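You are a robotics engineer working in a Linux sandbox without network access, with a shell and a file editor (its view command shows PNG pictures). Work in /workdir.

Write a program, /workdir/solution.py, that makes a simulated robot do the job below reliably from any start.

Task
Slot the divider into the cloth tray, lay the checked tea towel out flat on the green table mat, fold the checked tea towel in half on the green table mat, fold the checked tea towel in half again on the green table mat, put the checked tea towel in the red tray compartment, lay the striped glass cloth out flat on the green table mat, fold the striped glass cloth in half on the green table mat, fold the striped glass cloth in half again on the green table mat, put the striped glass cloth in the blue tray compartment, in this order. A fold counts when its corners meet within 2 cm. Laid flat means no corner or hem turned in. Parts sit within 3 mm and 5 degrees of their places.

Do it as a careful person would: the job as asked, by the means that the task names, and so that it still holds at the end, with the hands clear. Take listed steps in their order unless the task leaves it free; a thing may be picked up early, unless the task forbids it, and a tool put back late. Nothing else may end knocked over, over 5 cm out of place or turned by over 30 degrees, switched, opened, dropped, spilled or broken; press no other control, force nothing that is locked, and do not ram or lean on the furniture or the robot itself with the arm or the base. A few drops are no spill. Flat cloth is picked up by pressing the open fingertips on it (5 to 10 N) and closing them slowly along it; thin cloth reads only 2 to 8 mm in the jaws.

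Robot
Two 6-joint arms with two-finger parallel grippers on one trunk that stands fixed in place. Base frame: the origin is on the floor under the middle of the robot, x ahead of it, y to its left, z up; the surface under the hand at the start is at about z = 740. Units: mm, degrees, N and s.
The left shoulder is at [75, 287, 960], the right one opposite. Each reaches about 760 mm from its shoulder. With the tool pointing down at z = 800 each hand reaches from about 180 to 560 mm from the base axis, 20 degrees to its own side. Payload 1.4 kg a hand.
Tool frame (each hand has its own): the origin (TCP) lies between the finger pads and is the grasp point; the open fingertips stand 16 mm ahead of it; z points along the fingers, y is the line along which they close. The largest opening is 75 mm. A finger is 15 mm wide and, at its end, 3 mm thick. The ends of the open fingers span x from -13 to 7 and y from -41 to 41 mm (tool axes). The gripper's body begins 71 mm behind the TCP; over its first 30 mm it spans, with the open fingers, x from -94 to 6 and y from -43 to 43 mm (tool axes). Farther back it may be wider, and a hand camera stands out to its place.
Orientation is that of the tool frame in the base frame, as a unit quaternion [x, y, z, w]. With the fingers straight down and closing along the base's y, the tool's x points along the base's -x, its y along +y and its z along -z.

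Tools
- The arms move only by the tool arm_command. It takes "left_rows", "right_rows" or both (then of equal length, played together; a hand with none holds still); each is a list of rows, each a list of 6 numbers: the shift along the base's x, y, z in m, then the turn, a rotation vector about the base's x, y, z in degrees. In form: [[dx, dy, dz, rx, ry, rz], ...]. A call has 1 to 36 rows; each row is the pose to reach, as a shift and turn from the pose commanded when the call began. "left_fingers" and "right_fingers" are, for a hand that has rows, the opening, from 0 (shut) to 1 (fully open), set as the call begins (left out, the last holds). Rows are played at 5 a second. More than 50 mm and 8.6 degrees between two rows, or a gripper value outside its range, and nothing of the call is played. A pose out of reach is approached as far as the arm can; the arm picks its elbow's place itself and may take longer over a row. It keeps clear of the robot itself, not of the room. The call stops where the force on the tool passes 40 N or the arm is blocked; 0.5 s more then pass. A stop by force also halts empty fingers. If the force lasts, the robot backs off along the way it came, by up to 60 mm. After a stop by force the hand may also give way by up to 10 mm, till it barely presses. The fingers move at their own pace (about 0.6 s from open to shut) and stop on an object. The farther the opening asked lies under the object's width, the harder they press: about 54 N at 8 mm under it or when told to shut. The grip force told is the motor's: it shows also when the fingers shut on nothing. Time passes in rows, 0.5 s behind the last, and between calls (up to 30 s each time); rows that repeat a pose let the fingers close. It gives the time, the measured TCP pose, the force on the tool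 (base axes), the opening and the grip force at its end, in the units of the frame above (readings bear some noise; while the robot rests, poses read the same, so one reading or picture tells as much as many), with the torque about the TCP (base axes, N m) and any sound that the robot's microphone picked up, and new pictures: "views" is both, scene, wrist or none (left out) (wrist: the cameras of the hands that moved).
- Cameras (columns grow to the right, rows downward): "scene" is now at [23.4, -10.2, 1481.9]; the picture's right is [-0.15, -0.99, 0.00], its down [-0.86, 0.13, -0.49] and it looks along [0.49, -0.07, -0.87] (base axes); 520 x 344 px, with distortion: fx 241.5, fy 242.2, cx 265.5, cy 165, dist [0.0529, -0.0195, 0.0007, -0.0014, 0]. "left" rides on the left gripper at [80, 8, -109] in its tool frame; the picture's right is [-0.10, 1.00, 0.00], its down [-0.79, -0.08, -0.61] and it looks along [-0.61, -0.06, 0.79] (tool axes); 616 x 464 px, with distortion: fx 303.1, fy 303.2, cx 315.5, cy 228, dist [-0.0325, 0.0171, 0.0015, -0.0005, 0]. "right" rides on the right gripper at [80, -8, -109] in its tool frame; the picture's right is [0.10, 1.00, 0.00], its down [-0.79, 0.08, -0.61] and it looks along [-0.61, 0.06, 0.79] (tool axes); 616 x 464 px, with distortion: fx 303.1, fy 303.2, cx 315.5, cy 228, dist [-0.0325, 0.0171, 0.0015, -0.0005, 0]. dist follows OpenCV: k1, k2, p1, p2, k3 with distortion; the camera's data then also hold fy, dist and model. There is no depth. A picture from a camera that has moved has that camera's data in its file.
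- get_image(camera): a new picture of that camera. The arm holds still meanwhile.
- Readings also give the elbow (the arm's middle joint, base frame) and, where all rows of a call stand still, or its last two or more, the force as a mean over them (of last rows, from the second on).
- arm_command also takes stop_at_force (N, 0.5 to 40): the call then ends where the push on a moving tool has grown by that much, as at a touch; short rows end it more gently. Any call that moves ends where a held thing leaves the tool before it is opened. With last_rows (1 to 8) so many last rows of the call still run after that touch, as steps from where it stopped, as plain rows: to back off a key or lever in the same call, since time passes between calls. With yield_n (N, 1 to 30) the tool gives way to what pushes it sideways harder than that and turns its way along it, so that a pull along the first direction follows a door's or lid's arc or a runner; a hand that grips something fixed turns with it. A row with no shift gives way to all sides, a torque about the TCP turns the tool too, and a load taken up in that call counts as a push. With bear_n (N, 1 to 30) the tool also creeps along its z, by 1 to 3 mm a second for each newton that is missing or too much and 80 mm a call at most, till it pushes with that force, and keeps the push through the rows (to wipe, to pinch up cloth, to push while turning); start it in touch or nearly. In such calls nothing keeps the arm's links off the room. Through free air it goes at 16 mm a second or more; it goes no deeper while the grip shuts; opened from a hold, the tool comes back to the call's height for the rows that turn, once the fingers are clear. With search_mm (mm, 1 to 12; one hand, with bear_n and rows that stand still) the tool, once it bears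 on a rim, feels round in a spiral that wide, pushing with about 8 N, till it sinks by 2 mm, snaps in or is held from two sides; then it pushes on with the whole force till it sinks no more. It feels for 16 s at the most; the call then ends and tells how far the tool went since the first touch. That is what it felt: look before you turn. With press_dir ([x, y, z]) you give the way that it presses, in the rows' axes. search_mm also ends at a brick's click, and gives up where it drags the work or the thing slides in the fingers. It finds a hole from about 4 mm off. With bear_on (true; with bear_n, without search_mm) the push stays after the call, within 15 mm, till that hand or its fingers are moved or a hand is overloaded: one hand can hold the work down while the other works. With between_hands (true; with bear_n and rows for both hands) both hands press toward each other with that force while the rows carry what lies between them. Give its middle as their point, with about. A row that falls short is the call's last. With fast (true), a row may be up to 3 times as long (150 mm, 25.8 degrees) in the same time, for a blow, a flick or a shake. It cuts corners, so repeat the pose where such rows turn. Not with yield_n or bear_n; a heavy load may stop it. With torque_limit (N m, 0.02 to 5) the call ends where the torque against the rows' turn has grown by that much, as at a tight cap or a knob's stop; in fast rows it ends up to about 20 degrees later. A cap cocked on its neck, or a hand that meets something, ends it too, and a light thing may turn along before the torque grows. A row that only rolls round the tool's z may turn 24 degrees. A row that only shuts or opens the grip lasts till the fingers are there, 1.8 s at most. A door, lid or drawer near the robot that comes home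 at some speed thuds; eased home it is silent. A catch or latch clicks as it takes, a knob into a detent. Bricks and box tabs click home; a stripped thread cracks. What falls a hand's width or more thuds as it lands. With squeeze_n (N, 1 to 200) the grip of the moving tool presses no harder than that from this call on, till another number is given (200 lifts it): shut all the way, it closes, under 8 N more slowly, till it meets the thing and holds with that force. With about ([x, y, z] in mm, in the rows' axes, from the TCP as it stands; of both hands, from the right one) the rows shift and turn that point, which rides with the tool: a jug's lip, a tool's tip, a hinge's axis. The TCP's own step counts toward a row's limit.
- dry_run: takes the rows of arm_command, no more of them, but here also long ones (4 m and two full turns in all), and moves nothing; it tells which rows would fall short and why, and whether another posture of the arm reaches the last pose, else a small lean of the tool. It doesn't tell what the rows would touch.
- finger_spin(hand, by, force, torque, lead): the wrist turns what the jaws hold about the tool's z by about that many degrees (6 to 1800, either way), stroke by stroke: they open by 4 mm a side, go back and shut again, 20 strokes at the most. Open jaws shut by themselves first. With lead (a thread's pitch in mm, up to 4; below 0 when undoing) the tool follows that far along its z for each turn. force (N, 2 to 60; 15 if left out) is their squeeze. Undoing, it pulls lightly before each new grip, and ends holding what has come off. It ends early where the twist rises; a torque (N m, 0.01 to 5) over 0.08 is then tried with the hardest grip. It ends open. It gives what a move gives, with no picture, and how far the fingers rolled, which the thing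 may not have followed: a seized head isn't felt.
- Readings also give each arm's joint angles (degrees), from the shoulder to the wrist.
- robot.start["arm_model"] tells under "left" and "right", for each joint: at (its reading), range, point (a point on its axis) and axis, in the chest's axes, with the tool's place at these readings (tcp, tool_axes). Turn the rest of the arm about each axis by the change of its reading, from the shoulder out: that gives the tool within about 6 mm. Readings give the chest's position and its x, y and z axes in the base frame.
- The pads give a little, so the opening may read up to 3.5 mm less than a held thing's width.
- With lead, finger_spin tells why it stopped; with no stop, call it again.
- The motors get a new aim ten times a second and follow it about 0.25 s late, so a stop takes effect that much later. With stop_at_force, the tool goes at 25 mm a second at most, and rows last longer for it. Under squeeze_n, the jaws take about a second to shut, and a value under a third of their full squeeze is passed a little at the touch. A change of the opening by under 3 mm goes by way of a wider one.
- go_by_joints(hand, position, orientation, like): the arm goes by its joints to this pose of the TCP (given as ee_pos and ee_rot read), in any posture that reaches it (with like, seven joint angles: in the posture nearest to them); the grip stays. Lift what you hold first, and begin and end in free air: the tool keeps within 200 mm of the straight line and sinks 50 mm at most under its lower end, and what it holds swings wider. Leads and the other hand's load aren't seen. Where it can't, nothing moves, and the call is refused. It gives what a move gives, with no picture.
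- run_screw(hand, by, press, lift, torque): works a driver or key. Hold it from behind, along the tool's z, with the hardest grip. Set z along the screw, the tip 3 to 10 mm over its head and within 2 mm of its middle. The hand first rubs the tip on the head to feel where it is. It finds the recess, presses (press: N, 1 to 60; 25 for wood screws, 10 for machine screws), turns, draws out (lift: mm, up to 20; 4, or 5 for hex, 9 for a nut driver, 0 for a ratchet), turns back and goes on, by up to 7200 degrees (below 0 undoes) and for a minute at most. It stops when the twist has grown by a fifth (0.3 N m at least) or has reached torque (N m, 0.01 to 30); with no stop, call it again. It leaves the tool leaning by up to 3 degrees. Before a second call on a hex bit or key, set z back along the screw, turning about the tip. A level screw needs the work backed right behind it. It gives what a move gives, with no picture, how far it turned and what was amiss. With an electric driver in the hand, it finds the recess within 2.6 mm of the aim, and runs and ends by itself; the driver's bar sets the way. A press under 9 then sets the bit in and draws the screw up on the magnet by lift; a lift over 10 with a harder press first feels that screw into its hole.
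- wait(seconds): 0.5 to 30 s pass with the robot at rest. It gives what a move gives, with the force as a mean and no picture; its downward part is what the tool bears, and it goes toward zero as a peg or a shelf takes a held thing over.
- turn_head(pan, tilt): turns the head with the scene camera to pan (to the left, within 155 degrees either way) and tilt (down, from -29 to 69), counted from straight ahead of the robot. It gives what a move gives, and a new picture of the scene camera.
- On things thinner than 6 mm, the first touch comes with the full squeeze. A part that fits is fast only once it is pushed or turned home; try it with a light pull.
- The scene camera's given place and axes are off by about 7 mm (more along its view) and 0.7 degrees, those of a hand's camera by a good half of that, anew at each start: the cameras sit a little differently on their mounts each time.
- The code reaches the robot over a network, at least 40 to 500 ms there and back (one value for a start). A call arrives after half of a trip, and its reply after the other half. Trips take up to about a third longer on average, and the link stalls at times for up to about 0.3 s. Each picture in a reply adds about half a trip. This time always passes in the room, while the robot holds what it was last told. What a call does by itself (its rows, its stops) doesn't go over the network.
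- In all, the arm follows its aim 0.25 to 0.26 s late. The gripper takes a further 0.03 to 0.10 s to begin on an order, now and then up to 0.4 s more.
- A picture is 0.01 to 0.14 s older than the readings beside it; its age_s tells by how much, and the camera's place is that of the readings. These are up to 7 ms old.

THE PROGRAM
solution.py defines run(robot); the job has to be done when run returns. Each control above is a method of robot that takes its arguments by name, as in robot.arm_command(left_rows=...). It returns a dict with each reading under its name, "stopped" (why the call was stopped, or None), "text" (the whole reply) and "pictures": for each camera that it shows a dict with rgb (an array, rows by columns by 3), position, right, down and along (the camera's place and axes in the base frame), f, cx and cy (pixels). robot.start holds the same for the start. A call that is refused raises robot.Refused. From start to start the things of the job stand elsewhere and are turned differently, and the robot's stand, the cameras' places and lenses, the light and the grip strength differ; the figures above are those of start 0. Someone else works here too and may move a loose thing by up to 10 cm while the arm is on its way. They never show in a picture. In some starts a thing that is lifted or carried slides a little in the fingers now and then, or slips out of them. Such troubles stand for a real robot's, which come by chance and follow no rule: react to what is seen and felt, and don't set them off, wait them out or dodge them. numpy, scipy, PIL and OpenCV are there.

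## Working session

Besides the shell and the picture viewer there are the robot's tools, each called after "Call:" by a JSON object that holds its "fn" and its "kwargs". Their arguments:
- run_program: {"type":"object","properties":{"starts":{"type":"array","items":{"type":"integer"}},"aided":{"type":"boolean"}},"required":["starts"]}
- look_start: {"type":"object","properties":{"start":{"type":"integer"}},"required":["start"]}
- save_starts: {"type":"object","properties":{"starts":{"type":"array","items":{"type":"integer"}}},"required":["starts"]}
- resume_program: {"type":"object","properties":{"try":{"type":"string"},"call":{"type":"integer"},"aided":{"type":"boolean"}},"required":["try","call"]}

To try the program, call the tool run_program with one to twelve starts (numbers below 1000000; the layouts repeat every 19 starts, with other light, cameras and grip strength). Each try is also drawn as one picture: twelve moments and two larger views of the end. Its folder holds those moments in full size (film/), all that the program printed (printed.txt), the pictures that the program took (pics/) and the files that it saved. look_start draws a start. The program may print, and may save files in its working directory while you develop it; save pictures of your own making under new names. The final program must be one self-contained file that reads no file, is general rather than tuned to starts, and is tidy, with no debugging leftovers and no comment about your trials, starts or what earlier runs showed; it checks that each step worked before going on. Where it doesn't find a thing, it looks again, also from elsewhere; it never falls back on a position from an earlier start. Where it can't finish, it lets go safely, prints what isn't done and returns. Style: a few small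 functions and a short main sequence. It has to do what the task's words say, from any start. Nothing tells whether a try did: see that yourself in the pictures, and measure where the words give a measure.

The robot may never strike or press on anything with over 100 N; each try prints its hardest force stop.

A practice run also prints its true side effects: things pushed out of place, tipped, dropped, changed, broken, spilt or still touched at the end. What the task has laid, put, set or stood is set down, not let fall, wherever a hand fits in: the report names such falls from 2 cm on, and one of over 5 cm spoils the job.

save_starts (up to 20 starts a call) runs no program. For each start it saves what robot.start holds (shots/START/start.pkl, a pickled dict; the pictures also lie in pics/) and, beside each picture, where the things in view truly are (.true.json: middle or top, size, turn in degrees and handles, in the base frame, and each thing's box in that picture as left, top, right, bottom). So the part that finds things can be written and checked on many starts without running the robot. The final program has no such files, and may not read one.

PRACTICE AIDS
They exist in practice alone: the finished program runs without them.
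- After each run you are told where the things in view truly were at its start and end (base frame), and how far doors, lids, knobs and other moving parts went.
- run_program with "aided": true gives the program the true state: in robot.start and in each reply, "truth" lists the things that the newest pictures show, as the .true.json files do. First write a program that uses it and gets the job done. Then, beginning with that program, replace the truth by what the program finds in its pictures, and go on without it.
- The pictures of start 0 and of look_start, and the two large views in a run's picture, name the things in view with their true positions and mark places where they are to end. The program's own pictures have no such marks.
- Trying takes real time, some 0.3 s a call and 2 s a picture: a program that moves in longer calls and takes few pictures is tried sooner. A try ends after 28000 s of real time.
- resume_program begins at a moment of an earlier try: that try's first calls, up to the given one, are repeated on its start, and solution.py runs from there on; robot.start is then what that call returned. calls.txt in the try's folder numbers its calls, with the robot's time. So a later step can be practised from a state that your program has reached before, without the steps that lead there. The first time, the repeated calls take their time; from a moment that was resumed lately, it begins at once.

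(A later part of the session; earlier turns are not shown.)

```bash
cd /workdir; cat dev/p5_job.py; cat dev/build.py; cat dev/dbg.py; cat dev/exp.py; cat dev/e24.py; cat dev/e25.py
```

```text
# ---------------------------------------------------------------- the job

def see(rig, colour, wide=False):
    """The outline of the cloth of that colour, with the hands out of the way."""
    def finder(view):
        plan = Plan(view)
        mask = cloth_mask(plan, rig.mat, colour)
        DBG.top(view, "top", res=1.6, box=(250, 740, -290, 330))  #DBG
        return None if mask is None else Shape(plan, mask, rig.mat)

    rig.park(wide=wide)
    return search(rig, finder, colour + " cloth", rig.left)


def let_go(rig):
    """Sets down on the mat what the fingers hold, and opens them."""
    tips = {arm: arm.aim[0] + arm.aim[1] @ TIP for arm in rig.arms if 0.45 < arm.width < 15}
    if tips and max(place[2] for place in tips.values()) > MAT_Z + 15:
        middle = np.mean(list(tips.values()), 0)
        shift = np.clip(middle[:2], rig.mat_centre - [60, 60], rig.mat_centre + [-20, 60]) - middle[:2]
        rig.play({arm: [tip(place[:2] + shift / 2, max(place[2] - MAT_Z, 90), facing(0, 12)), tip(place[:2] + shift, 12, facing(0, 24))]
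                  for arm, place in tips.items()}, speed=120, hold=1)
    rig.grip(dict.fromkeys(rig.arms, 40))


def attempt(rig, step, *arguments):
    done = succeeds(step, rig, *arguments)
    if not done:
        let_go(rig)
    return done


def lay_flat(rig, colour, size):
    """Works on the cloth till it lies flat by the mat's near edge; gives its outline."""
    goal = rectangle(rig.mat_centre + ((size[0] - MAT_SIZE[0]) / 2 + 30) * towards(rig.mat_yaw), rig.mat_yaw, size)
    pairs, faults = [FAR, NEAR], []
    for step in range(20):
        shape = see(rig, colour, wide=step == 0)
        corners, short = shape.fit(size)
        placed = np.linalg.norm(corners - goal, axis=1).max() < 20 and within(rig.mat, corners, 4).all()
        fault = max(short.max(), (np.tile(size[::-1], 2) - sides_of(shape.corners)).max())
        DBG.say("flat?", colour, f"on {shape.on_mat:.2f} area {shape.area / np.prod(size):.2f}", short.max(1), sides_of(shape.corners), (corners - goal).mean(0), yaw_of(corners), placed)  #DBG
        if placed and fault < 9 + len(faults):
            return shape
        if shape.on_mat < 0.5:
            attempt(rig, fetch, shape.corners, goal + [0.18 * (goal.mean(0) - shape.middle)[0], size[1] / 3 - 90])
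        elif len(faults) < 2 or len(faults) < 6 and (fault < 20 or fault < faults[-2] - 10):
            faults.append(fault)
            attempt(rig, smooth, shape.corners, corners if placed else goal)
        else:
            attempt(rig, hang, shape.corners, goal, pairs[0])
            pairs, faults = pairs[::-1], []
    raise Trouble("it would not lie flat")


def fold_twice(rig, colour, size):
    """Lays the cloth flat and folds it twice; gives its outline."""
    shape = lay_flat(rig, colour, size)
    DBG.mark(rig, "flat" + colour)  #DBG
    for fold, share in ((fold_sideways, (1, 0.5)), (fold_crossways, (0.5, 1))):
        if not attempt(rig, fold, shape, size):
            raise Trouble("a fold failed")
        shape, size = see(rig, colour), np.multiply(size, share)
        DBG.folded(rig, colour, shape, size, share)  #DBG
    return shape


def put_away(rig, colour, shape, free):
    """Brings the folded cloth level with its compartment and draws it in."""
    rig.park(wide=True)
    tray = search(rig, lambda view: spot_tray(view, rig.mat_yaw, free), "tray", rig.right)
    place, yaw = (tray[0] + tray[1][:, 0] * FLOOR_AT[colour])[:2], heading(tray[1][:, 0])
    if abs((shape.middle - place) @ towards(yaw)) > 25:
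        attempt(rig, slide, shape.corners, place + 290 * towards(yaw + 90), yaw)
        shape = see(rig, colour)
    if not attempt(rig, draw_in, shape.corners, place, yaw):
        raise Trouble("it is not in its compartment")
    DBG.over(rig, place, "put")  #DBG


def run(robot):
    robot = DBG.wrap(robot)  #DBG
    rig, left_to_do = Rig(robot), ["the divider", "the checked tea towel", "the striped glass cloth"]
    try:
        rig.park(wide=True)
        find_mat(rig)
        for arm in rig.arms:
            calibrate(rig, arm)
            rig.park(wide=True)
        DBG.mark(rig, "cal")  #DBG
        slot_divider(rig)
        left_to_do.pop(0)
        for size, free in (((300, 400), ("red", "blue")), ((280, 280), ("blue",))):
            put_away(rig, free[0], fold_twice(rig, free[0], size), free)
            left_to_do.pop(0)
    except Trouble as trouble:
        let_go(rig)
        print(f"Not done: {', '.join(left_to_do)} ({trouble}).")
        DBG.say("TROUBLE", trouble)  #DBG
    rig.park(wide=True)
import sys,glob,re
parts=sorted(glob.glob('/workdir/dev/p[0-9]_*.py'))
if sys.argv[1]=='final':
    s='\n\n'.join(open(p).read() for p in parts)
    s=''.join(l for l in s.splitlines(True) if '#DBG' not in l)
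    open('/workdir/solution.py','w').write(s)
else:
    s='\n\n'.join(open(p).read() for p in parts)
    s="import sys; sys.path.insert(0,'/workdir/dev')\nfrom dbg import DBG\n"+s
    open('/workdir/dev/full.py','w').write(s)
    if sys.argv[1]!='lib':
        if sys.argv[1]!='dev': s+='\n\n'+open(sys.argv[1]).read()
        open('/workdir/solution.py','w').write(s)
import pickle, sys, os, time, cv2, numpy as np
np.set_printoptions(precision=1,suppress=True,linewidth=200)
class Proxy:
    def __init__(s,robot,d): s._r=robot; s._d=d; s.start=robot.start; s.Refused=robot.Refused
    def __getattr__(s,n):
        f=getattr(s._r,n)
        def g(**k):
            s._d.n+=1
            r=f(**k)
            if 't' in r: s._d.t=r['t']
            if r.get('truth'): s._d.truth.update({t['name']:t for t in r['truth']})
            return r
        return g
class Dbg:
    def __init__(s): s.n=0; s.t=0; s.truth={}; s.f=None; s.t0=time.time(); s.k=0
    def wrap(s,robot):
        s.f=open('log.txt','w'); s.truth.update({t['name']:t for t in robot.start.get('truth',[])}); return Proxy(robot,s)
    def say(s,*a):
        print(f'[{s.n} {s.t:.0f}s]',*[np.round(x,2) if isinstance(x,float) else x for x in a],file=s.f or sys.stdout,flush=True)
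    def keep(s,name,o):
        if s.f: pickle.dump(o,open(f'k_{name}.pkl','wb'))
    def img(s,name,rgb):
        if s.f: cv2.imwrite(f'x_{s.n:03d}_{name}.png',np.ascontiguousarray(rgb[...,::-1]))
        else: s.last=rgb
    def moved(s,rig,arms,reply):
        k=2
        while sys._getframe(k).f_code.co_name in('move','carry','go','<lambda>'): k+=1
        who=sys._getframe(k).f_code.co_name
        if who in('grip','park','jump'): who=sys._getframe(k+1).f_code.co_name+'.'+who
        s.say('  .',who,*[f"|{a.side[0]} {a.pose[0]} e{a.pose[0]-a.aim[0]} Fz{a.force[2]:.0f} w{a.width} t{np.degrees(a.pose[1][2,1]):.1f}" for a in arms],reply['stopped'] or '')
        extra=[l for l in reply['text'].split('\n') if not l.startswith(('left_','right_','chest','head','t:','stops so')) and 'joints allow' not in l]
        if extra: s.say('    !',extra)
    def view(s,rig,name,view):
        if not s.f: return
        pickle.dump(dict(view.__dict__,truth=dict(s.truth),mat=rig.mat),open(f'v_{s.n:03d}_{name}.pkl','wb')); s.img(name,view.rgb)
        c=[f"{n[:7]} {np.array(t['corners']).astype(int).tolist()} top {t['top_z']}" for n,t in s.truth.items() if 'corners' in t and n[:7] in getattr(s,'watch','checked striped')]
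        if c: s.say('  pic',name,*c)
    def gaps(s,dye):
        t=s.truth.get({'red':'checked tea towel','blue':'striped glass cloth'}[dye])
        if not t: return ''
        c=np.array(t['corners'])[:,:2]; d=np.linalg.norm(c[:,None]-c,axis=2)
        pr=min((((0,1),(2,3)),((0,3),(1,2))),key=lambda p:d[p[0]]+d[p[1]])
        return f"TRUE pairs {[(c[a]-c[b]).astype(int).tolist() for a,b in pr]} all {d.max():.0f} top {t['top_z']} c {c.astype(int).tolist()}"
    def box(s,view,rays,corners):
        im=np.ascontiguousarray(view.rgb.copy())
        for i in range(8):
            for j in (1,2,4):
                if not i&j: cv2.polylines(im,[np.round(view.pixels(np.linspace(corners[i],corners[i+j],12))*16).astype(np.int32)],False,(0,255,255),1,cv2.LINE_8,4)
        for u,v in view.pixels(view.place+100*rays@view.axes.T).round().astype(int): im[v%im.shape[0],u%im.shape[1]]=(255,0,255)
        s.img('box',im)
    def mark(s,rig,name,**more):
        rig.take(rig.robot.wait(seconds=.5))
        st=dict(arms=[dict(a.__dict__) for a in rig.arms],rig={k:v for k,v in rig.__dict__.items() if k not in('robot','arms','left','right')},n=s.n,more=more,t=s.t)
        pickle.dump(st,open(f'm_{name}.pkl','wb')); s.say('MARK',name,'call',s.n,f'real {time.time()-s.t0:.0f}')
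    def resume(s,robot,G,run,name):
        st=pickle.load(open(f'/workdir/runs/{run}/m_{name}.pkl','rb'))
        rig=G['Rig'].__new__(G['Rig']); rig.robot=s.wrap(robot); rig.__dict__.update(st['rig']); s.n=st['n']; s.t=st['t']
        s.say('resume',robot.start.get('t'),st['t'],robot.start.get('left_ee_pos'),st['arms'][0]['reading'][0],robot.start.get('right_ee_pos'),st['arms'][1]['reading'][0])
        rig.arms=tuple(G['Arm'].__new__(G['Arm']) for _ in range(2))
        for a,d in zip(rig.arms,st['arms']): a.push=0.; a.adrift=False; a.__dict__.update(d)
        rig.left,rig.right=rig.arms; s.more=st['more']
        return rig
DBG=Dbg()
def topview(view,z=741,res=1.5,box=(250,880,-300,450)):
    X,Y=np.meshgrid(np.arange(box[1],box[0],-res),np.arange(box[3],box[2],-res),indexing='ij')
    uv=view.pixels(np.c_[X.ravel(),Y.ravel(),np.full(X.size,z)]).reshape(*X.shape,2).astype(np.float32)
    im=cv2.remap(view.rgb,uv[...,0],uv[...,1],cv2.INTER_CUBIC)
    for x in range(300,box[1],100):
        for y in range(-600,box[3],100):
            u,v=int((box[3]-y)/res),int((box[1]-x)/res); cv2.drawMarker(im,(u,v),(0,0,0),0,5)
    return im
Dbg.top=lambda s,view,name='top',**k: s.img(name,topview(view,**k))
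Dbg.shot=lambda s,rig,arm=None: rig.look(arm)
def variant(n,tag):
    for k in range(1000):
        try: os.close(os.open(f'/workdir/dev/lock/{tag}_{k}',os.O_CREAT|os.O_EXCL)); return k%n
        except FileExistsError: pass
Dbg.variant=lambda s,n,tag: variant(n,tag)
Dbg.hook=lambda s,*a: None

def wtops(s,rig,name,c,rx=190,ry=150,res=1.):
    ims=[]
    for a in rig.arms:
        v=rig.look(a); im=topview(v,z=743,res=res,box=(int(c[0])-rx,int(c[0])+rx,int(c[1])-ry,int(c[1])+ry))
        for b in rig.arms:
            p=b.pose[0]+b.pose[1]@np.array([7,0,16.]); cv2.drawMarker(im,(int((int(c[1])+ry-p[1])/res),int((int(c[0])+rx-p[0])/res)),(255,255,0),1,9)
        ims.append(im)
    s.img(name,np.hstack(ims))
Dbg.wtops=wtops
Dbg.o=[0,0,0]
SIZES={'red':(300,400),'blue':(280,280)}
def cu_pose(arm,xy,d,lo=-20):
    for lean in range(lo,60,4):
        ax=facing(arm.bearing(xy),lean); cam=ax@arm.mount[1]
        place=at(xy,MAT_Z)-cam@unit([0,-0.26,1])*d-ax@arm.mount[0]
        if arm.reaches(place,ax): break
    return place,ax
def over(rig,xy,name,arm=None,r=135,d=340,res=1.):
    arm=arm or rig.right
    rig.play({arm:[raised(arm.aim,40),cu_pose(arm,xy,d)]},hold=2,fingers={arm:75},speed=240)
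    rx,ry=np.broadcast_to(r,2)
    DBG.top(rig.look(arm),name,res=res,z=745,box=(int(xy[0])-rx,int(xy[0])+rx,int(xy[1])-ry,int(xy[1])+ry))
def begin(robot):
    rig=Rig(DBG.wrap(robot)); DBG.watch=''
    rig.park(wide=True); find_mat(rig)
    for a in rig.arms: calibrate(rig,a); rig.park(wide=True)
    DBG.mark(rig,'cal'); return rig
def guarded(f):
    def g(robot):
        try: f(robot)
        except Exception:
            import traceback; DBG.say('CRASH',traceback.format_exc()[-900:])
    return g
def crop(rig,name,box=(170,50,380,230)):
    v=rig.look(); DBG.img(name,cv2.resize(v.rgb[box[1]:box[3],box[0]:box[2]],None,fx=1.6,fy=1.6,interpolation=cv2.INTER_CUBIC))
def report(name,shape,size):
    c,short=shape.fit(size); out=(np.abs((shape.border-c.mean(0))@np.array([towards(yaw_of(c)),towards(yaw_of(c)+90)]).T)-np.divide(size,2)).max(0)
    DBG.say('FOLD',name,f'area {shape.area/np.prod(size):.2f}',short.max(1),'out',out,sides_of(shape.corners),c.mean(0),yaw_of(c)); return c
def put(rig,q,tray,colour,mode,o=48,outside=8):
    R=rig.right; c=(tray[0]+tray[1][:,0]*FLOOR_AT[colour])[:2]; yaw=heading(tray[1][:,0]); y0=yaw_of(q)
    s=sides_of(q); size=(s[1]+s[3])/2,(s[0]+s[2])/2; G=rectangle(c,yaw,size)
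    w={'A':[.5,0,0,.5],'E':[.5,0,0,.5],'C':[.5,0,0,.5],'B':[0,0,.5,.5],'D':[0,0,0,1]}[mode]
    e=np.dot(w,q); out=unit(e-q.mean(0)); inner=o-outside+(14 if mode=='D' else 0)
    a=e-out*(inner-o/2); g=np.dot(w,G); lay=unit(g-c); L=2*np.linalg.norm(g-c)-inner
    if mode=='C': lay=-lay; g=2*c-g
    b=g-lay*(inner-5); hy=heading(out)+90
    lean=next(l for l in range(0,48,3) if R.reaches(*tip(b,10,facing(hy+yaw-y0,l))[:2]) or l==45) if mode!='B' else 0
    ax=stance(R,a,hy,lean); bx=turn([0,0,yaw-y0])@ax
    DBG.say('PUT',mode,a,b,lean,L)
    pinch(rig,{R:(a,turn(5*np.r_[left_of(out),0])@ax)},o,least=2.5)
    if mode=='A':
        rig.move({R:[tip(a,20,ax),tip(a+45*out+[(b-a)[0]*.4,0],85,ax),tip(b-130*lay,85,bx),tip(b-30*lay,60,bx),tip(b,30,bx),tip(b,14,bx)]},speed=90,hold=1)
    else:
        rig.move({R:[tip(a,20,ax),tip(a-out*L*.6,L*.8,ax),tip(a-out*L*.7,L+85,ax)]},speed=100)
        rig.move({R:[tip(b-lay*(L-5),L+85,bx),tip(b-lay*(L-5),L+25,bx)]},speed=120,hold=3); crop(rig,'hang'+mode,(250,40,460,220))
        rig.move({R:[tip(b-lay*(L-10),L,bx),tip(b-lay*L*.25,L*.28+5,bx),tip(b-5*lay,20,bx),tip(b,13,bx)]},speed=80,hold=1)
    rig.grip({R:22}); rig.move({R:[(R.aim[0]+at(20*lay,2),R.aim[1]),(R.aim[0]+at(22*lay,60),R.aim[1])]},speed=60)
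    over(rig,c,'put'+mode)
def both(rig,name):
    DBG.img(name,np.hstack([rig.look(a).rgb[0:400,130:500] for a in rig.arms]))
def tilted(axes,lay,a): return turn(a*np.r_[left_of(lay),0])@axes
def corner_cu(rig,xy,name):
    L=rig.left; rig.play({L:[raised(L.aim,40),cu_pose(L,xy,200,10)]},hold=2,fingers={L:75},speed=240)
    DBG.top(rig.look(L),name,res=.45,z=744,box=(int(xy[0])-60,int(xy[0])+60,int(xy[1])-60,int(xy[1])+60))
def again(robot,run):
    rig=DBG.resume(robot,globals(),run,'cal'); DBG.watch=''; DBG.n=500; rig.take(robot.start)
    for a in rig.arms: a.told,a.aim,a.push,a.adrift=a.reading,a.pose,0.,True
    rig.park(); return rig
def off(rig,arms,lay,mode=0):
    base={a:a.aim for a in arms}
    def go(steps,**k): rig.move({a:[(p+at(d*lay,z),ax) for d,z in steps] for a,(p,ax) in base.items()},**k)
    go([(6,0)],speed=30,hold=1,fingers=dict.fromkeys(arms,18)); go([(36,22)],speed=60); go([(42,60)],speed=100,fingers=dict.fromkeys(arms,45))
def wtops(rig,name,c,rx=190,ry=150,res=1.):
    import dbg; ims=[]
    for a in rig.arms:
        v=rig.look(a); im=dbg.topview(v,z=743,res=res,box=(int(c[0])-rx,int(c[0])+rx,int(c[1])-ry,int(c[1])+ry))
        for b in rig.arms:
            p=b.pose[0]+b.pose[1]@TIP; cv2.drawMarker(im,(int((int(c[1])+ry-p[1])/res),int((int(c[0])+rx-p[0])/res)),(255,255,0),1,9)
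        ims.append(im)
    DBG.img(name,np.hstack(ims))
def all3(rig,name):
    ims=[rig.look(a).rgb for a in rig.arms]; v=rig.look(); h=cv2.resize(v.rgb[30:250,130:380],None,fx=464/220,fy=464/220,interpolation=cv2.INTER_CUBIC)
    DBG.img(name,np.hstack(ims+[h[:464]]))
def folded(rig,colour,shape,size,share):
    n='half' if share[0]==1 else 'quarter'
    q=report(n,shape,size)
    if n=='half': over(rig,q.mean(0),'half',rig.left,(175,135),420,1.3)
    else: over(rig,q.mean(0),'quarter')
    rig.park(); DBG.mark(rig,n+colour)
DBG.folded=folded; DBG.over=over; DBG.both=both; DBG.all3=all3; DBG.watch=''
exec(open('/workdir/dev/exp.py').read())
job=run
@guarded
def run(robot):
    V=DBG.variant(2,'s'); DBG.slide=V; DBG.o=(-2,-2,2); w=DBG.wrap
    def wr(r):
        p=w(r); DBG.say('VARIANT',V); return p
    DBG.wrap=wr
    job(robot)
exec(open('/workdir/dev/exp.py').read())
def stage(rig,name):
    import dbg
    box=(290,660,-200,130); ims=[dbg.topview(rig.look(a),z=743,res=1.,box=box) for a in (None,rig.left,rig.right)]
    DBG.img('st_'+name,np.hstack(ims))
@guarded
def run(robot):
    rig=again(robot,'047_start137'); left,right=rig.arms
    colour='red'; size=SIZES[colour]
    shape=see(rig,colour); corners=shape.corners
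    near, far = shape.span(corners[2:].mean(0), corners[:2].mean(0))
    along, lay = unit(far - near), -left_of(unit(far - near))
    near, far = near + 26 * along -2 * lay, far - 24 * along -3 * lay
    spots = {right: (far, stance(right, far, heading(along), 30)), left: (near, stance(left, near, heading(along), 24))}
    drop = size[1] / 2 - 14
    def carry(*steps, **options):
        rig.move({arm: [tip(xy + (ahead - drop / 2) * lay - arm.sign * spread * along, height, rolled(arm, axes, rolls[arm is right]))
                        for ahead, height, spread, *rolls in steps] for arm, (xy, axes) in spots.items()}, **options)
    pinch(rig, {right: spots[right]}, 47)
    rig.move({right: [tip(far, 5, spots[right][1]), tip(far, 8, rolled(right, spots[right][1], 30))]})
    pinch(rig, {left: spots[left]}, 47, roll=10)
    all3(rig,'a_pinch')
    carry((drop / 2, 25, 0, 15, 25), (drop / 2, 50, 2, 15, 25), (drop / 2, drop + 22, 2, 15, 25), (-18, drop + 22, 2, 15, 25),speed=100, hold=3)
    all3(rig,'a_hang')
    carry((12, drop - 10, 2, 15, 25), (0.4*drop,0.6*drop,2,12,27),speed=80); all3(rig,'a_mid')
    carry((0.78 * drop, 0.25 * drop, 2, 10, 30),speed=80); stage(rig,'low')
    carry((drop + 2, 12, 2, 3, 40), (drop + 12, 8, 0, 0, 40),speed=80, hold=1); stage(rig,'end')
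    rig.grip({left:18,right:18}); stage(rig,'open')
    sweep_off(rig, spots, lay); stage(rig,'off')
    shape=see(rig,colour); q=report('half',shape,(300,200)); over(rig,q.mean(0),'half',left,(175,135),420,1.)
```

```bash
cd /workdir; cat dev/p2_divider.py; cat dev/rows.py dev/flats.py dev/lg.sh dev/mont.py dev/tv.py; nproc; free -g
```

```text
# ---------------------------------------------------------------- tray and divider

FLOOR_Z, RIM_Z = 746.0, 780.0
TRAY_INSIDE = (378.0, 238.0)
FLOOR_SIZE, FLOOR_AT = (173.0, 234.0), {"red": 100.5, "blue": -100.5}
DIVIDER = np.array([236.0, 14.0, 52.0])
BOX = np.array([[x, y, z] for x in (-0.5, 0.5) for y in (-0.5, 0.5) for z in (-0.5, 0.5)])


def beyond(view, rays, corners):
    """By about how many pixels the rays pass outside the convex body with these corners."""
    local = (corners - view.place) @ view.axes
    planes = np.cross(local[:, None], local).reshape(-1, 3)
    planes = planes[((planes @ local.T).max(1) < 1e-3) & planes.any(1)]
    return 300 * (rays @ planes.T / np.hypot(planes[:, 0], planes[:, 1])).max(1)


def fit_pose(misfit, pose, spread):
    """The pose near the given one that fits best, and its points' median misfit."""
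    def errors(x, scale):
        misses = misfit(*remounted(*pose, x * spread))
        return np.r_[np.sign(misses) * scale * np.sqrt(np.log1p((misses / scale) ** 2) * 40 / len(misses)), x]

    x = np.zeros(6)
    for scale in (12, 4, 1.5):
        x = least_squares(errors, x, args=(scale,), max_nfev=15).x
    pose = remounted(*pose, x * spread)
    return pose, np.median(np.abs(misfit(*pose)))


def thinned(points, count=250):
    return points[::len(points) // count + 1]


def fit_tray(view, guess, colours=("red", "blue"), divider=None):
    """The tray's pose (middle of its floor) from where its coloured floors meet wood, or None."""
    rays = {}
    for colour in colours:
        points, _, _, outer = outline(view.rgb, blobs(ndi.binary_opening(dyed(view.rgb, colour, 2.1), iterations=2), 300))
        keep = np.linalg.norm(view.ground(points, FLOOR_Z) - (guess[0] + guess[1][:, 0] * FLOOR_AT[colour])[:2], axis=1) < 175
        if divider:
            keep &= beyond(view, view.rays(points), divider[0] + BOX * DIVIDER @ divider[1].T) > 9
        rays[colour] = view.rays(thinned(points[keep & (outer[:, 1] > 1.15 * outer[:, 2])]))
    if sum(map(len, rays.values())) < 60:
        return None

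    def misfit(place, axes):
        rim = place + (BOX[::2] * [*TRAY_INSIDE, 0] + UP * (RIM_Z - FLOOR_Z)) @ axes.T
        floors = {c: place + (BOX[::2] * [*FLOOR_SIZE, 0] + [FLOOR_AT[c], 0, 0]) @ axes.T for c in rays}
        return np.concatenate([np.maximum(beyond(view, rays[c], floors[c]), beyond(view, rays[c], rim)) for c in rays])

    pose, miss = fit_pose(misfit, guess, np.array([10, 10, 1.5, 0.3, 0.3, 3]))
    DBG.say("tray", pose[0], turn_vector(pose[1]), miss)  #DBG
    return pose if miss < 1.5 else None


def spot_tray(view, yaw, colours=("red", "blue")):
    plan, middles = Plan(view, FLOOR_Z, box=(250, 890, -640, -100)), []
    for colour in colours:
        plain = ndi.distance_transform_edt(dyed(plan.rgb, colour, 1.9) & plan.seen) * plan.step > 35
        if not plain.any():
            return None
        middles.append(plan.places[plain].mean(0))
    yaw = heading(middles[0] - middles[1]) if len(middles) == 2 else yaw
    middle = np.mean([m - FLOOR_AT[c] * towards(yaw) for c, m in zip(colours, middles)], 0)
    return fit_tray(view, (at(middle, FLOOR_Z), turn([0, 0, yaw])), colours)


def is_dark_wood(rgb):
    r, g, b = cv2.GaussianBlur(rgb.astype(np.float32), (0, 0), 0.8).transpose(2, 0, 1) + 2
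    return (g < 85) & (r > 1.02 * g) & (r < 2 * g) & (r > 1.22 * b) & (g > b)


def off_tray(view, rays, tray):
    shell = tray[0] + (BOX * [TRAY_INSIDE[0] + 12, TRAY_INSIDE[1] + 12, RIM_Z - TABLE_Z] + 14 * UP) @ tray[1].T
    return beyond(view, rays, shell) > 1.5


def fit_divider(view, guess, spread, tray=None):
    """The divider's pose (its middle) from its dark outline, leaving out what may be the tray's wall; or None."""
    points, _, inner, outer = outline(view.rgb, blobs(ndi.binary_opening(is_dark_wood(view.rgb)), 60), 3.0)
    if len(points) < 40:
        return None
    rays = view.rays(points)
    near = np.abs(beyond(view, rays, guess[0] + BOX * DIVIDER @ guess[1].T)) < 4 + 4500 / np.linalg.norm(guess[0] - view.place)
    rays = thinned(rays[near & (outer.max(1) > 1.25 * inner.max(1)) & (tray is None or off_tray(view, rays, tray))])
    if len(rays) < 40:
        return None
    pose, miss = fit_pose(lambda place, axes: beyond(view, rays, place + BOX * DIVIDER @ axes.T), guess, np.array(spread))
    DBG.say("divider", pose[0], heading(pose[1][:, 0]), pose[1][2, :2] * 57.3, miss, len(rays))  #DBG
    DBG.box(view, rays, pose[0] + BOX * DIVIDER @ pose[1].T)  #DBG
    return pose if miss < 1 + 300 / np.linalg.norm(pose[0] - view.place) else None


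def spot_divider(view, tray):
    """The divider where it stands outside the tray."""
    z = TABLE_Z + DIVIDER[2] / 2
    plan = Plan(view, z, 3.0, (280, 880, -600, 200))
    free = off_tray(view, view.rays(plan.pixels), tray).reshape(plan.seen.shape)
    dark = plan.redraw(is_dark_wood(view.rgb).astype(np.float32)) * free
    cells, best = np.stack(np.mgrid[-52:53, -52:53], -1) * plan.step, (0.35, None, None)
    for yaw in range(-90, 90, 2):
        along, across = np.abs(cells @ towards(yaw)), np.abs(cells @ towards(yaw + 90))
        bar, ring = (along < 130) & (across < 13), (along < 150) & (across < 30)
        score = cv2.filter2D(dark, -1, bar / bar.sum() - 0.5 * (ring & ~bar) / (ring & ~bar).sum())
        if score.max() > best[0]:
            best = score.max(), plan.places.reshape(-1, 2)[score.argmax()], yaw
    DBG.say("bar", best)  #DBG
    return None if best[1] is None else fit_divider(view, (at(best[1], z), turn([0, 0, best[2]])), [8, 8, 0, 0, 0, 3], tray)


# How the hand holds the divider: from above, near the end that its camera sees.
HOLD = np.array([-62.0, 0.0, 19.0]), facing(0, 20)


def joined(pose, relative):
    return pose[0] + pose[1] @ relative[0], pose[1] @ relative[1]


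def inverse(pose):
    return -pose[1].T @ pose[0], pose[1].T


def raised(pose, height):
    return pose[0] + height * UP, pose[1]


def take_divider(rig, tray, divider):
    """Grips the divider; gives its pose, or None."""
    arm = rig.right
    for back, height in ((35, 60), (18, 36)):
        rig.play({arm: [joined(divider, (HOLD[0] + [-back, 0, height], HOLD[1]))]}, hold=2, fingers={arm: 34}, squeeze_n=200)
        divider = fit_divider(rig.look(arm), divider, [8, 8, 0, 0, 0, 3], tray)
        if divider is None:
            return None
    if rig.play({arm: [raised(joined(divider, HOLD), 28), joined(divider, HOLD)]}, speed=60, hold=1):
        return None
    rig.grip({arm: 0}, rows=3)
    return divider if 9 < arm.width < 17 else None


def slot_pose(tray, along=0.0, across=0.0, lift=0.0, tilt=0.0, swing=0.0):
    """A pose of the divider, counted from its seat at the lower corner of the end by the mat."""
    seat, corner = tray[1] @ turn([0, 0, -90]), DIVIDER * [0.5, 0, 0.5]
    axes = seat @ turn([0, 0, swing]) @ turn([0, -tilt, 0])
    return tray[0] + seat @ [along - corner[0], across, lift] + axes @ corner, axes


def slot_state(tray, pose):
    """The five numbers of slot_pose for a pose of the divider."""
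    place, axes = joined(inverse(slot_pose(tray)), pose)
    corner = DIVIDER * [0.5, 0, 0.5]
    return np.r_[place + corner - axes @ corner, np.degrees(np.arcsin(axes[2, 0])), heading(axes[:, 0])]


def wiggle(start, end, swing, rows=18):
    """Slot states from start to end, with a swing about them that dies away."""
    return [np.add(start, np.subtract(end, start) * min(1, 1.3 * k / rows)) + np.multiply(swing, np.sin(k * 1.05) * min(1, (rows - k) / 6))
            for k in range(1, rows + 1)]


def insert_divider(rig, tray):
    """Sets one end of the held divider into its slot, draws it to the wall and lowers the other end."""
    arm, held, rim = rig.right, inverse(HOLD), RIM_Z - FLOOR_Z

    def go(states, **options):
        rig.move({arm: [joined(slot_pose(tray, *state), inverse(held)) for state in states]}, **options)
        DBG.say("slot", np.array(states[-1], float), slot_state(tray, joined(arm.pose, held)))  #DBG
        if arm.width < 9:
            raise Mishap("the divider has left the fingers")
        return slot_state(tray, joined(arm.pose, held))

    rig.move({arm: [raised(arm.aim, max(5.0, RIM_Z + 63 - arm.aim[0][2]))]}, speed=80)
    go([(14, 32, rim + 14, 6, 0)], speed=120, hold=2)
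    view = rig.look(arm)
    held = joined(inverse(arm.pose), fit_divider(view, joined(arm.pose, held), [6, 1, 1, 0, 0, 0.5]) or joined(arm.pose, held))
    tray = fit_tray(view, tray, divider=joined(arm.pose, held)) or tray
    DBG.say("held", joined(HOLD, held)[0], turn_vector(joined(HOLD, held)[1]))  #DBG
    go([(9, 0, rim + 12, 6, 0)], speed=60)
    for short, width in ((9, 4), (13, 7), (24, 4)):
        if go(wiggle((short, 0, rim + 4, 6, 0), (short, 0, 20, 6, 0), (0, width, 0, 0, 0)))[2] < 27:
            break
    else:
        raise Mishap("the divider's end rests on the rim")
    for start, end, width in ((short, -8, short / 5), (5, -5, 5), (6, -5, 9)):
        if go(wiggle((start, 0, 20, 6, 0), (end, 0, 20, 6, 0), (0, width, 0, 0, 0), 12 if end < -5 else 18))[0] < 2.5:
            break
    if go(wiggle((-7, 0, 20, 6, 0), (-7, 0, 14, 0, 0), (0, 0, 0, 0, 1.5)))[3] > 3:
        go(wiggle((-9, 0, 14, 0, 0), (-9, 0, 14, 0, 0), (0, 0, 0, 0, 3)))
    _, _, lift, tilt, _ = go([(0, 0, -7, 0, 0)], speed=30, hold=2)
    rig.look(arm)  #DBG
    if lift > 6 or tilt > 1.6:
        raise Mishap("the divider does not go down")


def divider_is_seated(rig, tray):
    arm = rig.right
    rig.play({arm: [(at(tray[0][:2] - [40, 0], 880), facing(0, 12))]}, hold=2)
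    view = rig.look(arm)
    tray = fit_tray(view, tray, divider=slot_pose(tray)) or tray
    seen = fit_divider(view, slot_pose(tray), [0, 0, 5, 0, 3, 0])
    return seen is not None and -9 < seen[0][2] - slot_pose(tray)[0][2] < 2 and abs(seen[1][2, 0]) < 0.025


def succeeds(step, *arguments):
    try:
        step(*arguments)
    except Mishap as mishap:
        print(f"{step.__name__}: {mishap}")
        DBG.say("MISHAP", step.__name__, mishap)  #DBG
        return False
    return True


def slot_divider(rig):
    arm = rig.right
    for _ in range(5):
        tray = search(rig, lambda view: spot_tray(view, rig.mat_yaw), "tray", arm)
        stand = take_divider(rig, tray, search(rig, lambda view: spot_divider(view, tray), "divider", arm))
        if stand and not any(succeeds(insert_divider, rig, tray) for _ in range(3) if arm.width > 9) and arm.width > 9:
            rig.play({arm: [raised(arm.aim, 40), raised(joined(stand, HOLD), 60), raised(joined(stand, HOLD), -2)]}, speed=80, hold=2)
        rig.grip({arm: 34})
        rig.play({arm: [raised(arm.aim, 60)]})
        seated = stand and divider_is_seated(rig, tray)
        rig.park(wide=True)
        if seated:
            return
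    raise Trouble("the divider would not go into its slot")
import sys,glob,re,os
from PIL import Image, ImageDraw
# rows.py run pattern scale [starts] : one row per start
run,pat,sc=sys.argv[1],sys.argv[2],float(sys.argv[3]); only=sys.argv[4].split(',') if len(sys.argv)>4 else None
rows=[]
lo,hi=(run.split('-')*2)[:2]
for d in sorted([d for d in glob.glob('/workdir/runs/*_start*') if lo<=os.path.basename(d)[:3]<=hi],key=lambda d:(os.path.basename(d)[:3],int(d.split('start')[1]))):
    if only and d.split('start')[1] not in only: continue
    v=re.search(r'VARIANT (\S+)',open(d+'/log.txt').read())
    fs=[f for f in sorted(glob.glob(d+'/x_*.png')) if re.search(pat,os.path.basename(f))]
    ims=[]
    for f in fs:
        i=Image.open(f).convert('RGB'); i=i.resize((int(i.width*sc),int(i.height*sc)),Image.LANCZOS); dr=ImageDraw.Draw(i)
        n=d.split('start')[1]+(' v'+v.group(1) if v else '')+' '+os.path.basename(f)[2:-4]; dr.rectangle([0,0,6*len(n),11],fill='black'); dr.text((1,0),n,fill='yellow'); ims.append(i)
    if ims: rows.append(ims)
per=int(os.environ.get('PER',1)); rows=[sum(rows[k:k+per],[]) for k in range(0,len(rows),per)]
W=max(sum(i.width for i in r) for r in rows); H=sum(max(i.height for i in r) for r in rows)
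M=Image.new('RGB',(W,H)); y=0
for r in rows:
    x=0
    for i in r: M.paste(i,(x,y)); x+=i.width
    y+=max(i.height for i in r)
M.save('/workdir/v.png'); print(M.size)
import glob,re,os,sys
from PIL import Image,ImageDraw
# flats.py run nred nblue [first]
run,nr,nb=sys.argv[1],int(sys.argv[2]),int(sys.argv[3]); f0=int(sys.argv[4]) if len(sys.argv)>4 else 1
rows=[]; W,H=200,165
for d in sorted(glob.glob(f'/workdir/runs/{run}_*')):
    log=open(d+'/log.txt').read(); ims=[]; s=d.split('start')[1]
    if len(sys.argv)>5 and s not in sys.argv[5].split(','): continue
    for col,n in (('red',nr),('blue',nb)):
        ks=[int(m) for m in re.findall(r'\[(\d+) \d+s\] flat\? '+col,log)][f0:f0+n]
        for k in ks:
            i=Image.open(f'{d}/x_{k:03d}_top.png').convert('RGB'); i=i.crop((0,0,370,305)).resize((W,H),Image.LANCZOS); ImageDraw.Draw(i).text((1,0),f'{s} {k}',fill='black'); ims.append(i)
        ims+=[Image.new('RGB',(W,H))]*(n-len(ks))
    rows.append(ims)
M=Image.new('RGB',(W*(nr+nb),H*len(rows)))
for r,ims in enumerate(rows):
    for c,i in enumerate(ims): M.paste(i,(W*c,H*r))
M.save('/workdir/v.png')
#!/bin/bash
# lg.sh RUN [regex]
for d in $(ls -d /workdir/runs/$1_*); do echo "== ${d##*/}"; grep -hE "${2:-flat\?|FOLD|MISHAP|CRASH|TROUBLE|VARI}" $d/log.txt | sed -E 's/\.[0-9]?([] ])/\1/g; s/  */ /g; s/\[ /[/g; s/ \]/]/g' | cut -c1-140; done
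import sys,glob
from PIL import Image, ImageDraw
out=sys.argv[1]; cols=int(sys.argv[2]); sc=float(sys.argv[3]); fs=sys.argv[4:]
ims=[Image.open(f).convert('RGB') for f in fs]
w=int(max(i.width for i in ims)*sc);h=int(max(i.height for i in ims)*sc)
M=Image.new('RGB',(w*cols,h*((len(ims)+cols-1)//cols)))
for k,(i,f) in enumerate(zip(ims,fs)):
    i=i.resize((int(i.width*sc),int(i.height*sc)),Image.LANCZOS); d=ImageDraw.Draw(i); n='/'.join(f.split('/')[-1:]); d.rectangle([0,0,7*len(n),12],fill='black'); d.text((2,0),n,fill='yellow')
    M.paste(i,(k%cols*w,k//cols*h))
M.save(out)
import sys; sys.path.insert(0,'/workdir/dev')
from wtop import *
# tv.py res x0 x1 y0 y1 cols files...
res=float(sys.argv[1]); box=tuple(map(int,sys.argv[2:6])); cols=int(sys.argv[6]); ims=[]
for f in sys.argv[7:]:
    im=np.ascontiguousarray(dbg.topview(load(f),z=743,res=res,box=box)); cv2.putText(im,re.sub(r'.*start(\d+)/v_(\d+).*',r'\1 \2',f),(2,12),0,.4,(0,0,0)); ims.append(im)
ims+=[ims[0]*0]*(-len(ims)%cols)
cv2.imwrite('/workdir/v.png',np.vstack([np.hstack(ims[k:k+cols]) for k in range(0,len(ims),cols)])[...,::-1])
2
               total        used        free      shared  buff/cache   available
Mem:               3           0           3           0           0           3
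Swap:              0           0           0
```

View /workdir/start0/pics/000_scene.png

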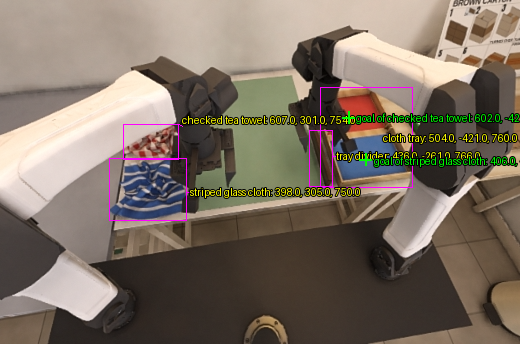

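```bash
cd /workdir; python3 dev/rows.py 053 'half|quarter|put' 0.75; cp v.png v1.png; ls runs | tail -30; ls runs/053_start150 | head -50
```

```text
(1120, 2424)
041_start134
042_start134
043_start134
044_start134
045_start134
046_start134
047_start135
047_start136
047_start137
047_start138
047_start139
047_start140
048_start134
049_start137
050_start137
051_start137
052_start137
053_start141
053_start142
053_start143
053_start144
053_start145
053_start146
053_start147
053_start148
053_start149
053_start150
053_start151
053_start152
054_start137
calls.txt
film
film.png
log.txt
m_cal.pkl
m_flatblue.pkl
m_flatred.pkl
m_halfblue.pkl
m_halfred.pkl
m_quarterblue.pkl
m_quarterred.pkl
pics
printed.txt
solution.py
v_054_scene.pkl
v_055_scene.pkl
v_057_right.pkl
v_059_right.pkl
v_064_right.pkl
v_070_right.pkl
v_074_right.pkl
v_077_scene.pkl
v_084_scene.pkl
v_091_scene.pkl
v_098_scene.pkl
v_105_scene.pkl
v_118_scene.pkl
v_125_scene.pkl
v_144_scene.pkl
v_146_left.pkl
v_154_left.pkl
v_155_right.pkl
v_157_left.pkl
v_158_right.pkl
v_159_scene.pkl
v_165_scene.pkl
v_167_right.pkl
v_171_scene.pkl
v_178_scene.pkl
v_193_right.pkl
v_195_scene.pkl
v_202_scene.pkl
v_209_scene.pkl
v_216_scene.pkl
v_223_scene.pkl
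v_236_scene.pkl
v_255_scene.pkl
v_257_left.pkl
v_265_left.pkl
v_266_right.pkl
```

View /workdir/v1.png

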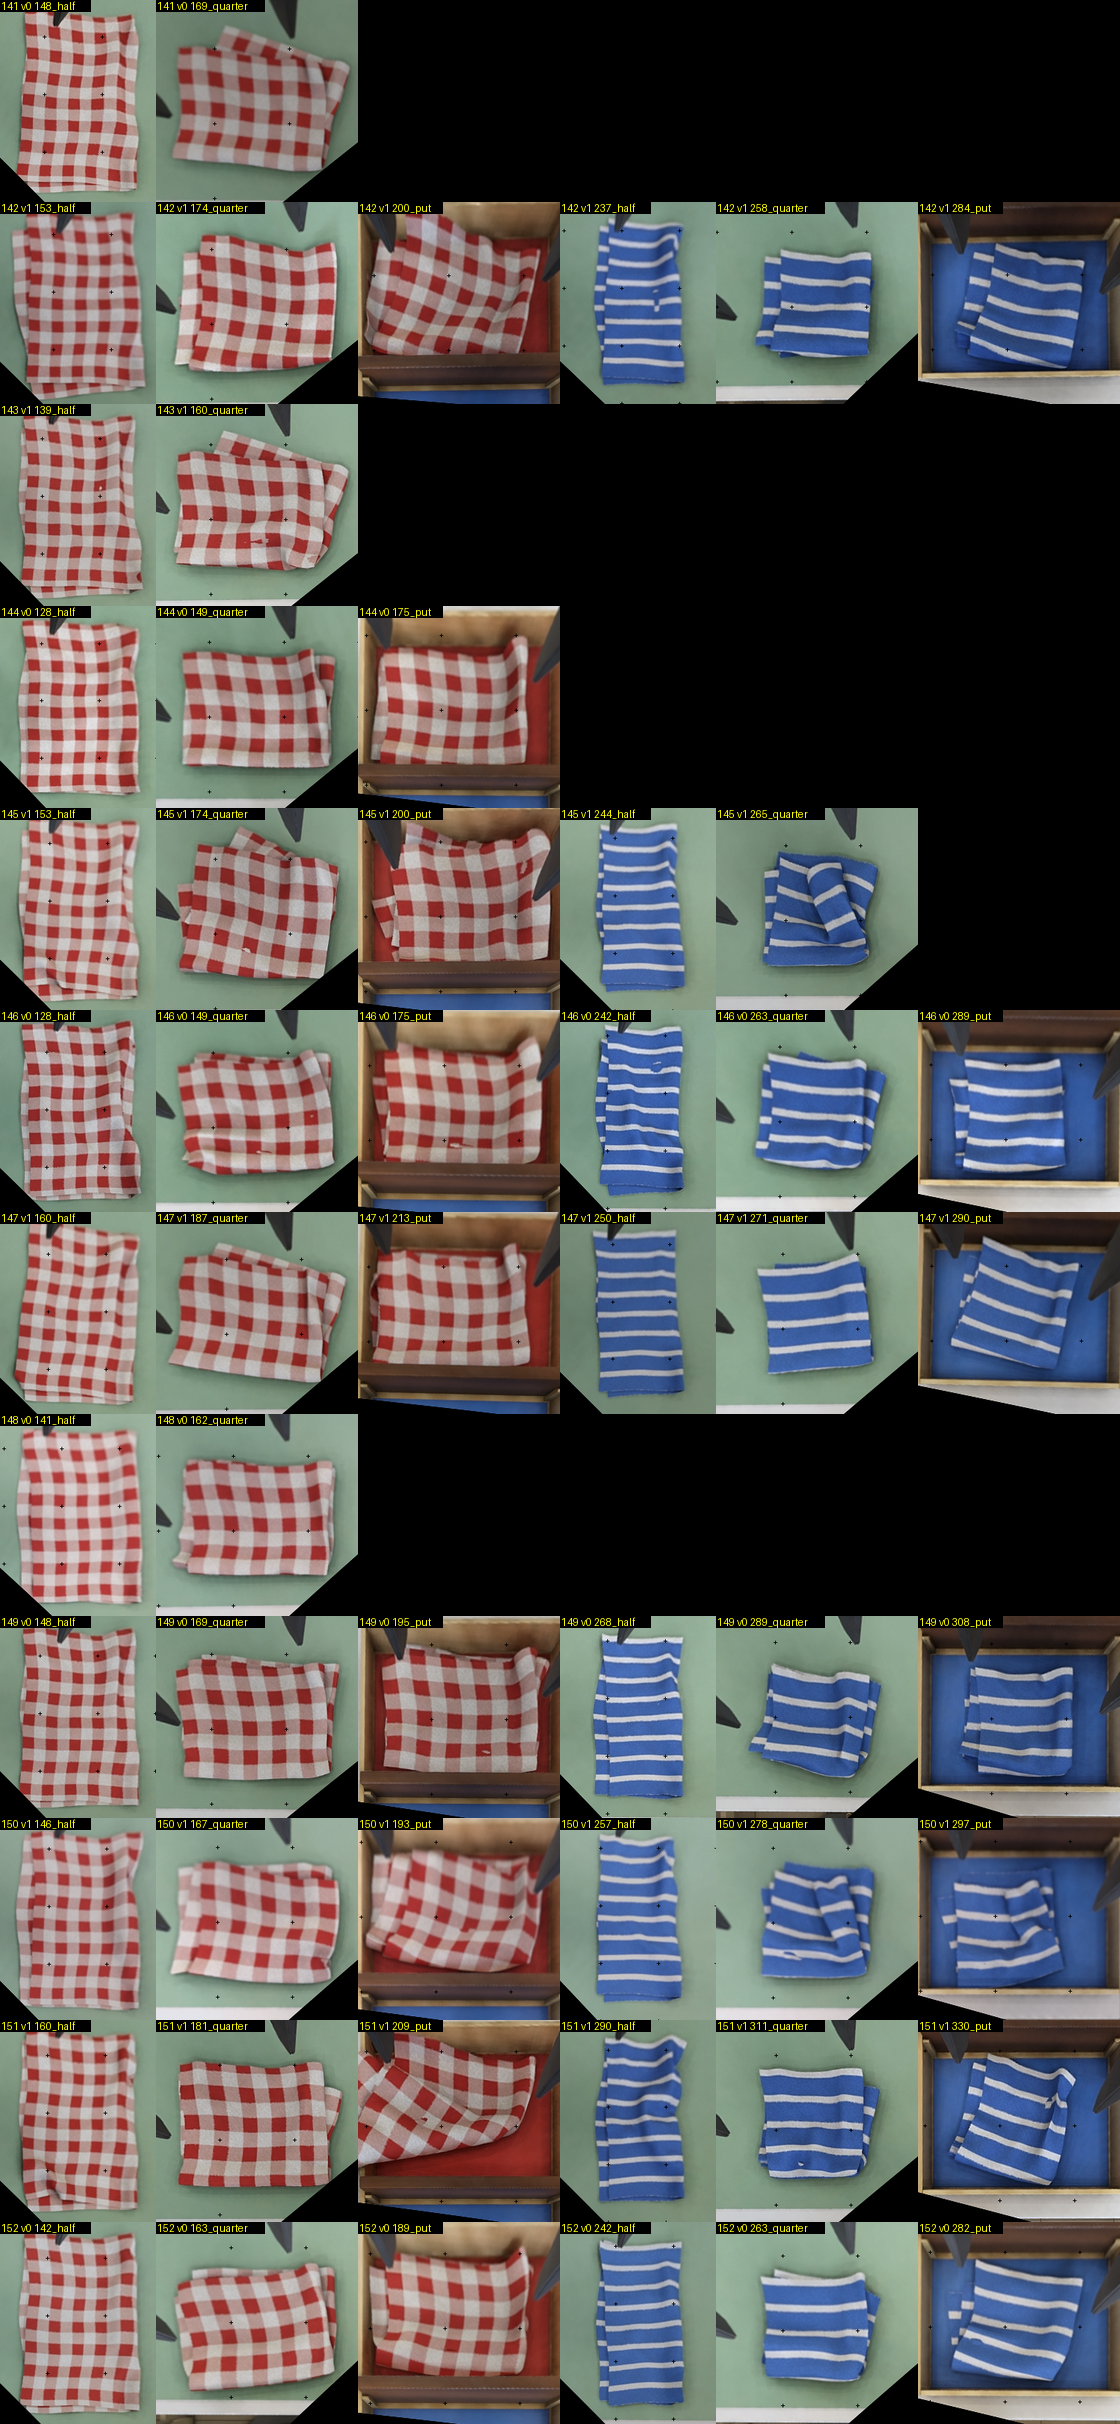

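```bash
cd /workdir; for r in $(ls runs | cut -c1-3 | sort -u); do d=$(ls -d runs/${r}_* | head -1); n=$(ls -d runs/${r}_* | wc -l); e=""; for f in dev/e[0-9]*.py; do if [ -f $d/solution.py ] && tail -c 300 $d/solution.py | cmp -s - <(tail -c 300 $f); then e=$f; fi; done; echo -n "$r:$n:${e#dev/} "; done; echo; grep -l -i 'flip\|corner' dev/e*.py | tr '\n' ' '; du -sh runs; df -h /workdir | tail -1
```

```text
002:1: 003:1: 004:4: 005:1: 006:1: 007:1: 008:4:e1.py 009:2:e1.py 010:1:e2.py 011:1:e2.py 012:1:e2.py 013:1:e3.py 014:1:e4.py 015:4: 016:4: 017:12: 018:2: 019:1: 020:8:e6.py 021:1: 022:1:e7.py 023:1:e7.py 024:1:e7.py 025:1:e7.py 026:1:e7.py 027:1:e7.py 028:2:e8.py 029:10:e9.py 030:1:e10.py 031:1:e10.py 032:1:e10.py 033:1:e10.py 034:5:e11.py 035:6: 036:6:e12.py 037:6:e13.py 038:1:e14.py 039:6:e15.py 040:6:e16.py 041:1:e17.py 042:1:e18.py 043:1:e19.py 044:1:e20.py 045:1:e20.py 046:1:e20.py 047:6:e21.py 048:1:e22.py 049:1:e23.py 050:1:e23.py 051:1:e23.py 052:1:e23.py 053:12: 054:1:e25.py 
dev/e11.py dev/e12.py dev/e13.py dev/e14.py dev/e15.py dev/e16.py dev/e17.py dev/e19.py dev/e20.py dev/e21.py dev/e22.py dev/e25.py dev/e7.py dev/e9.py dev/exp.py 4.4G	runs
/dev/vda        252G  5.9G   76G   8% /
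```

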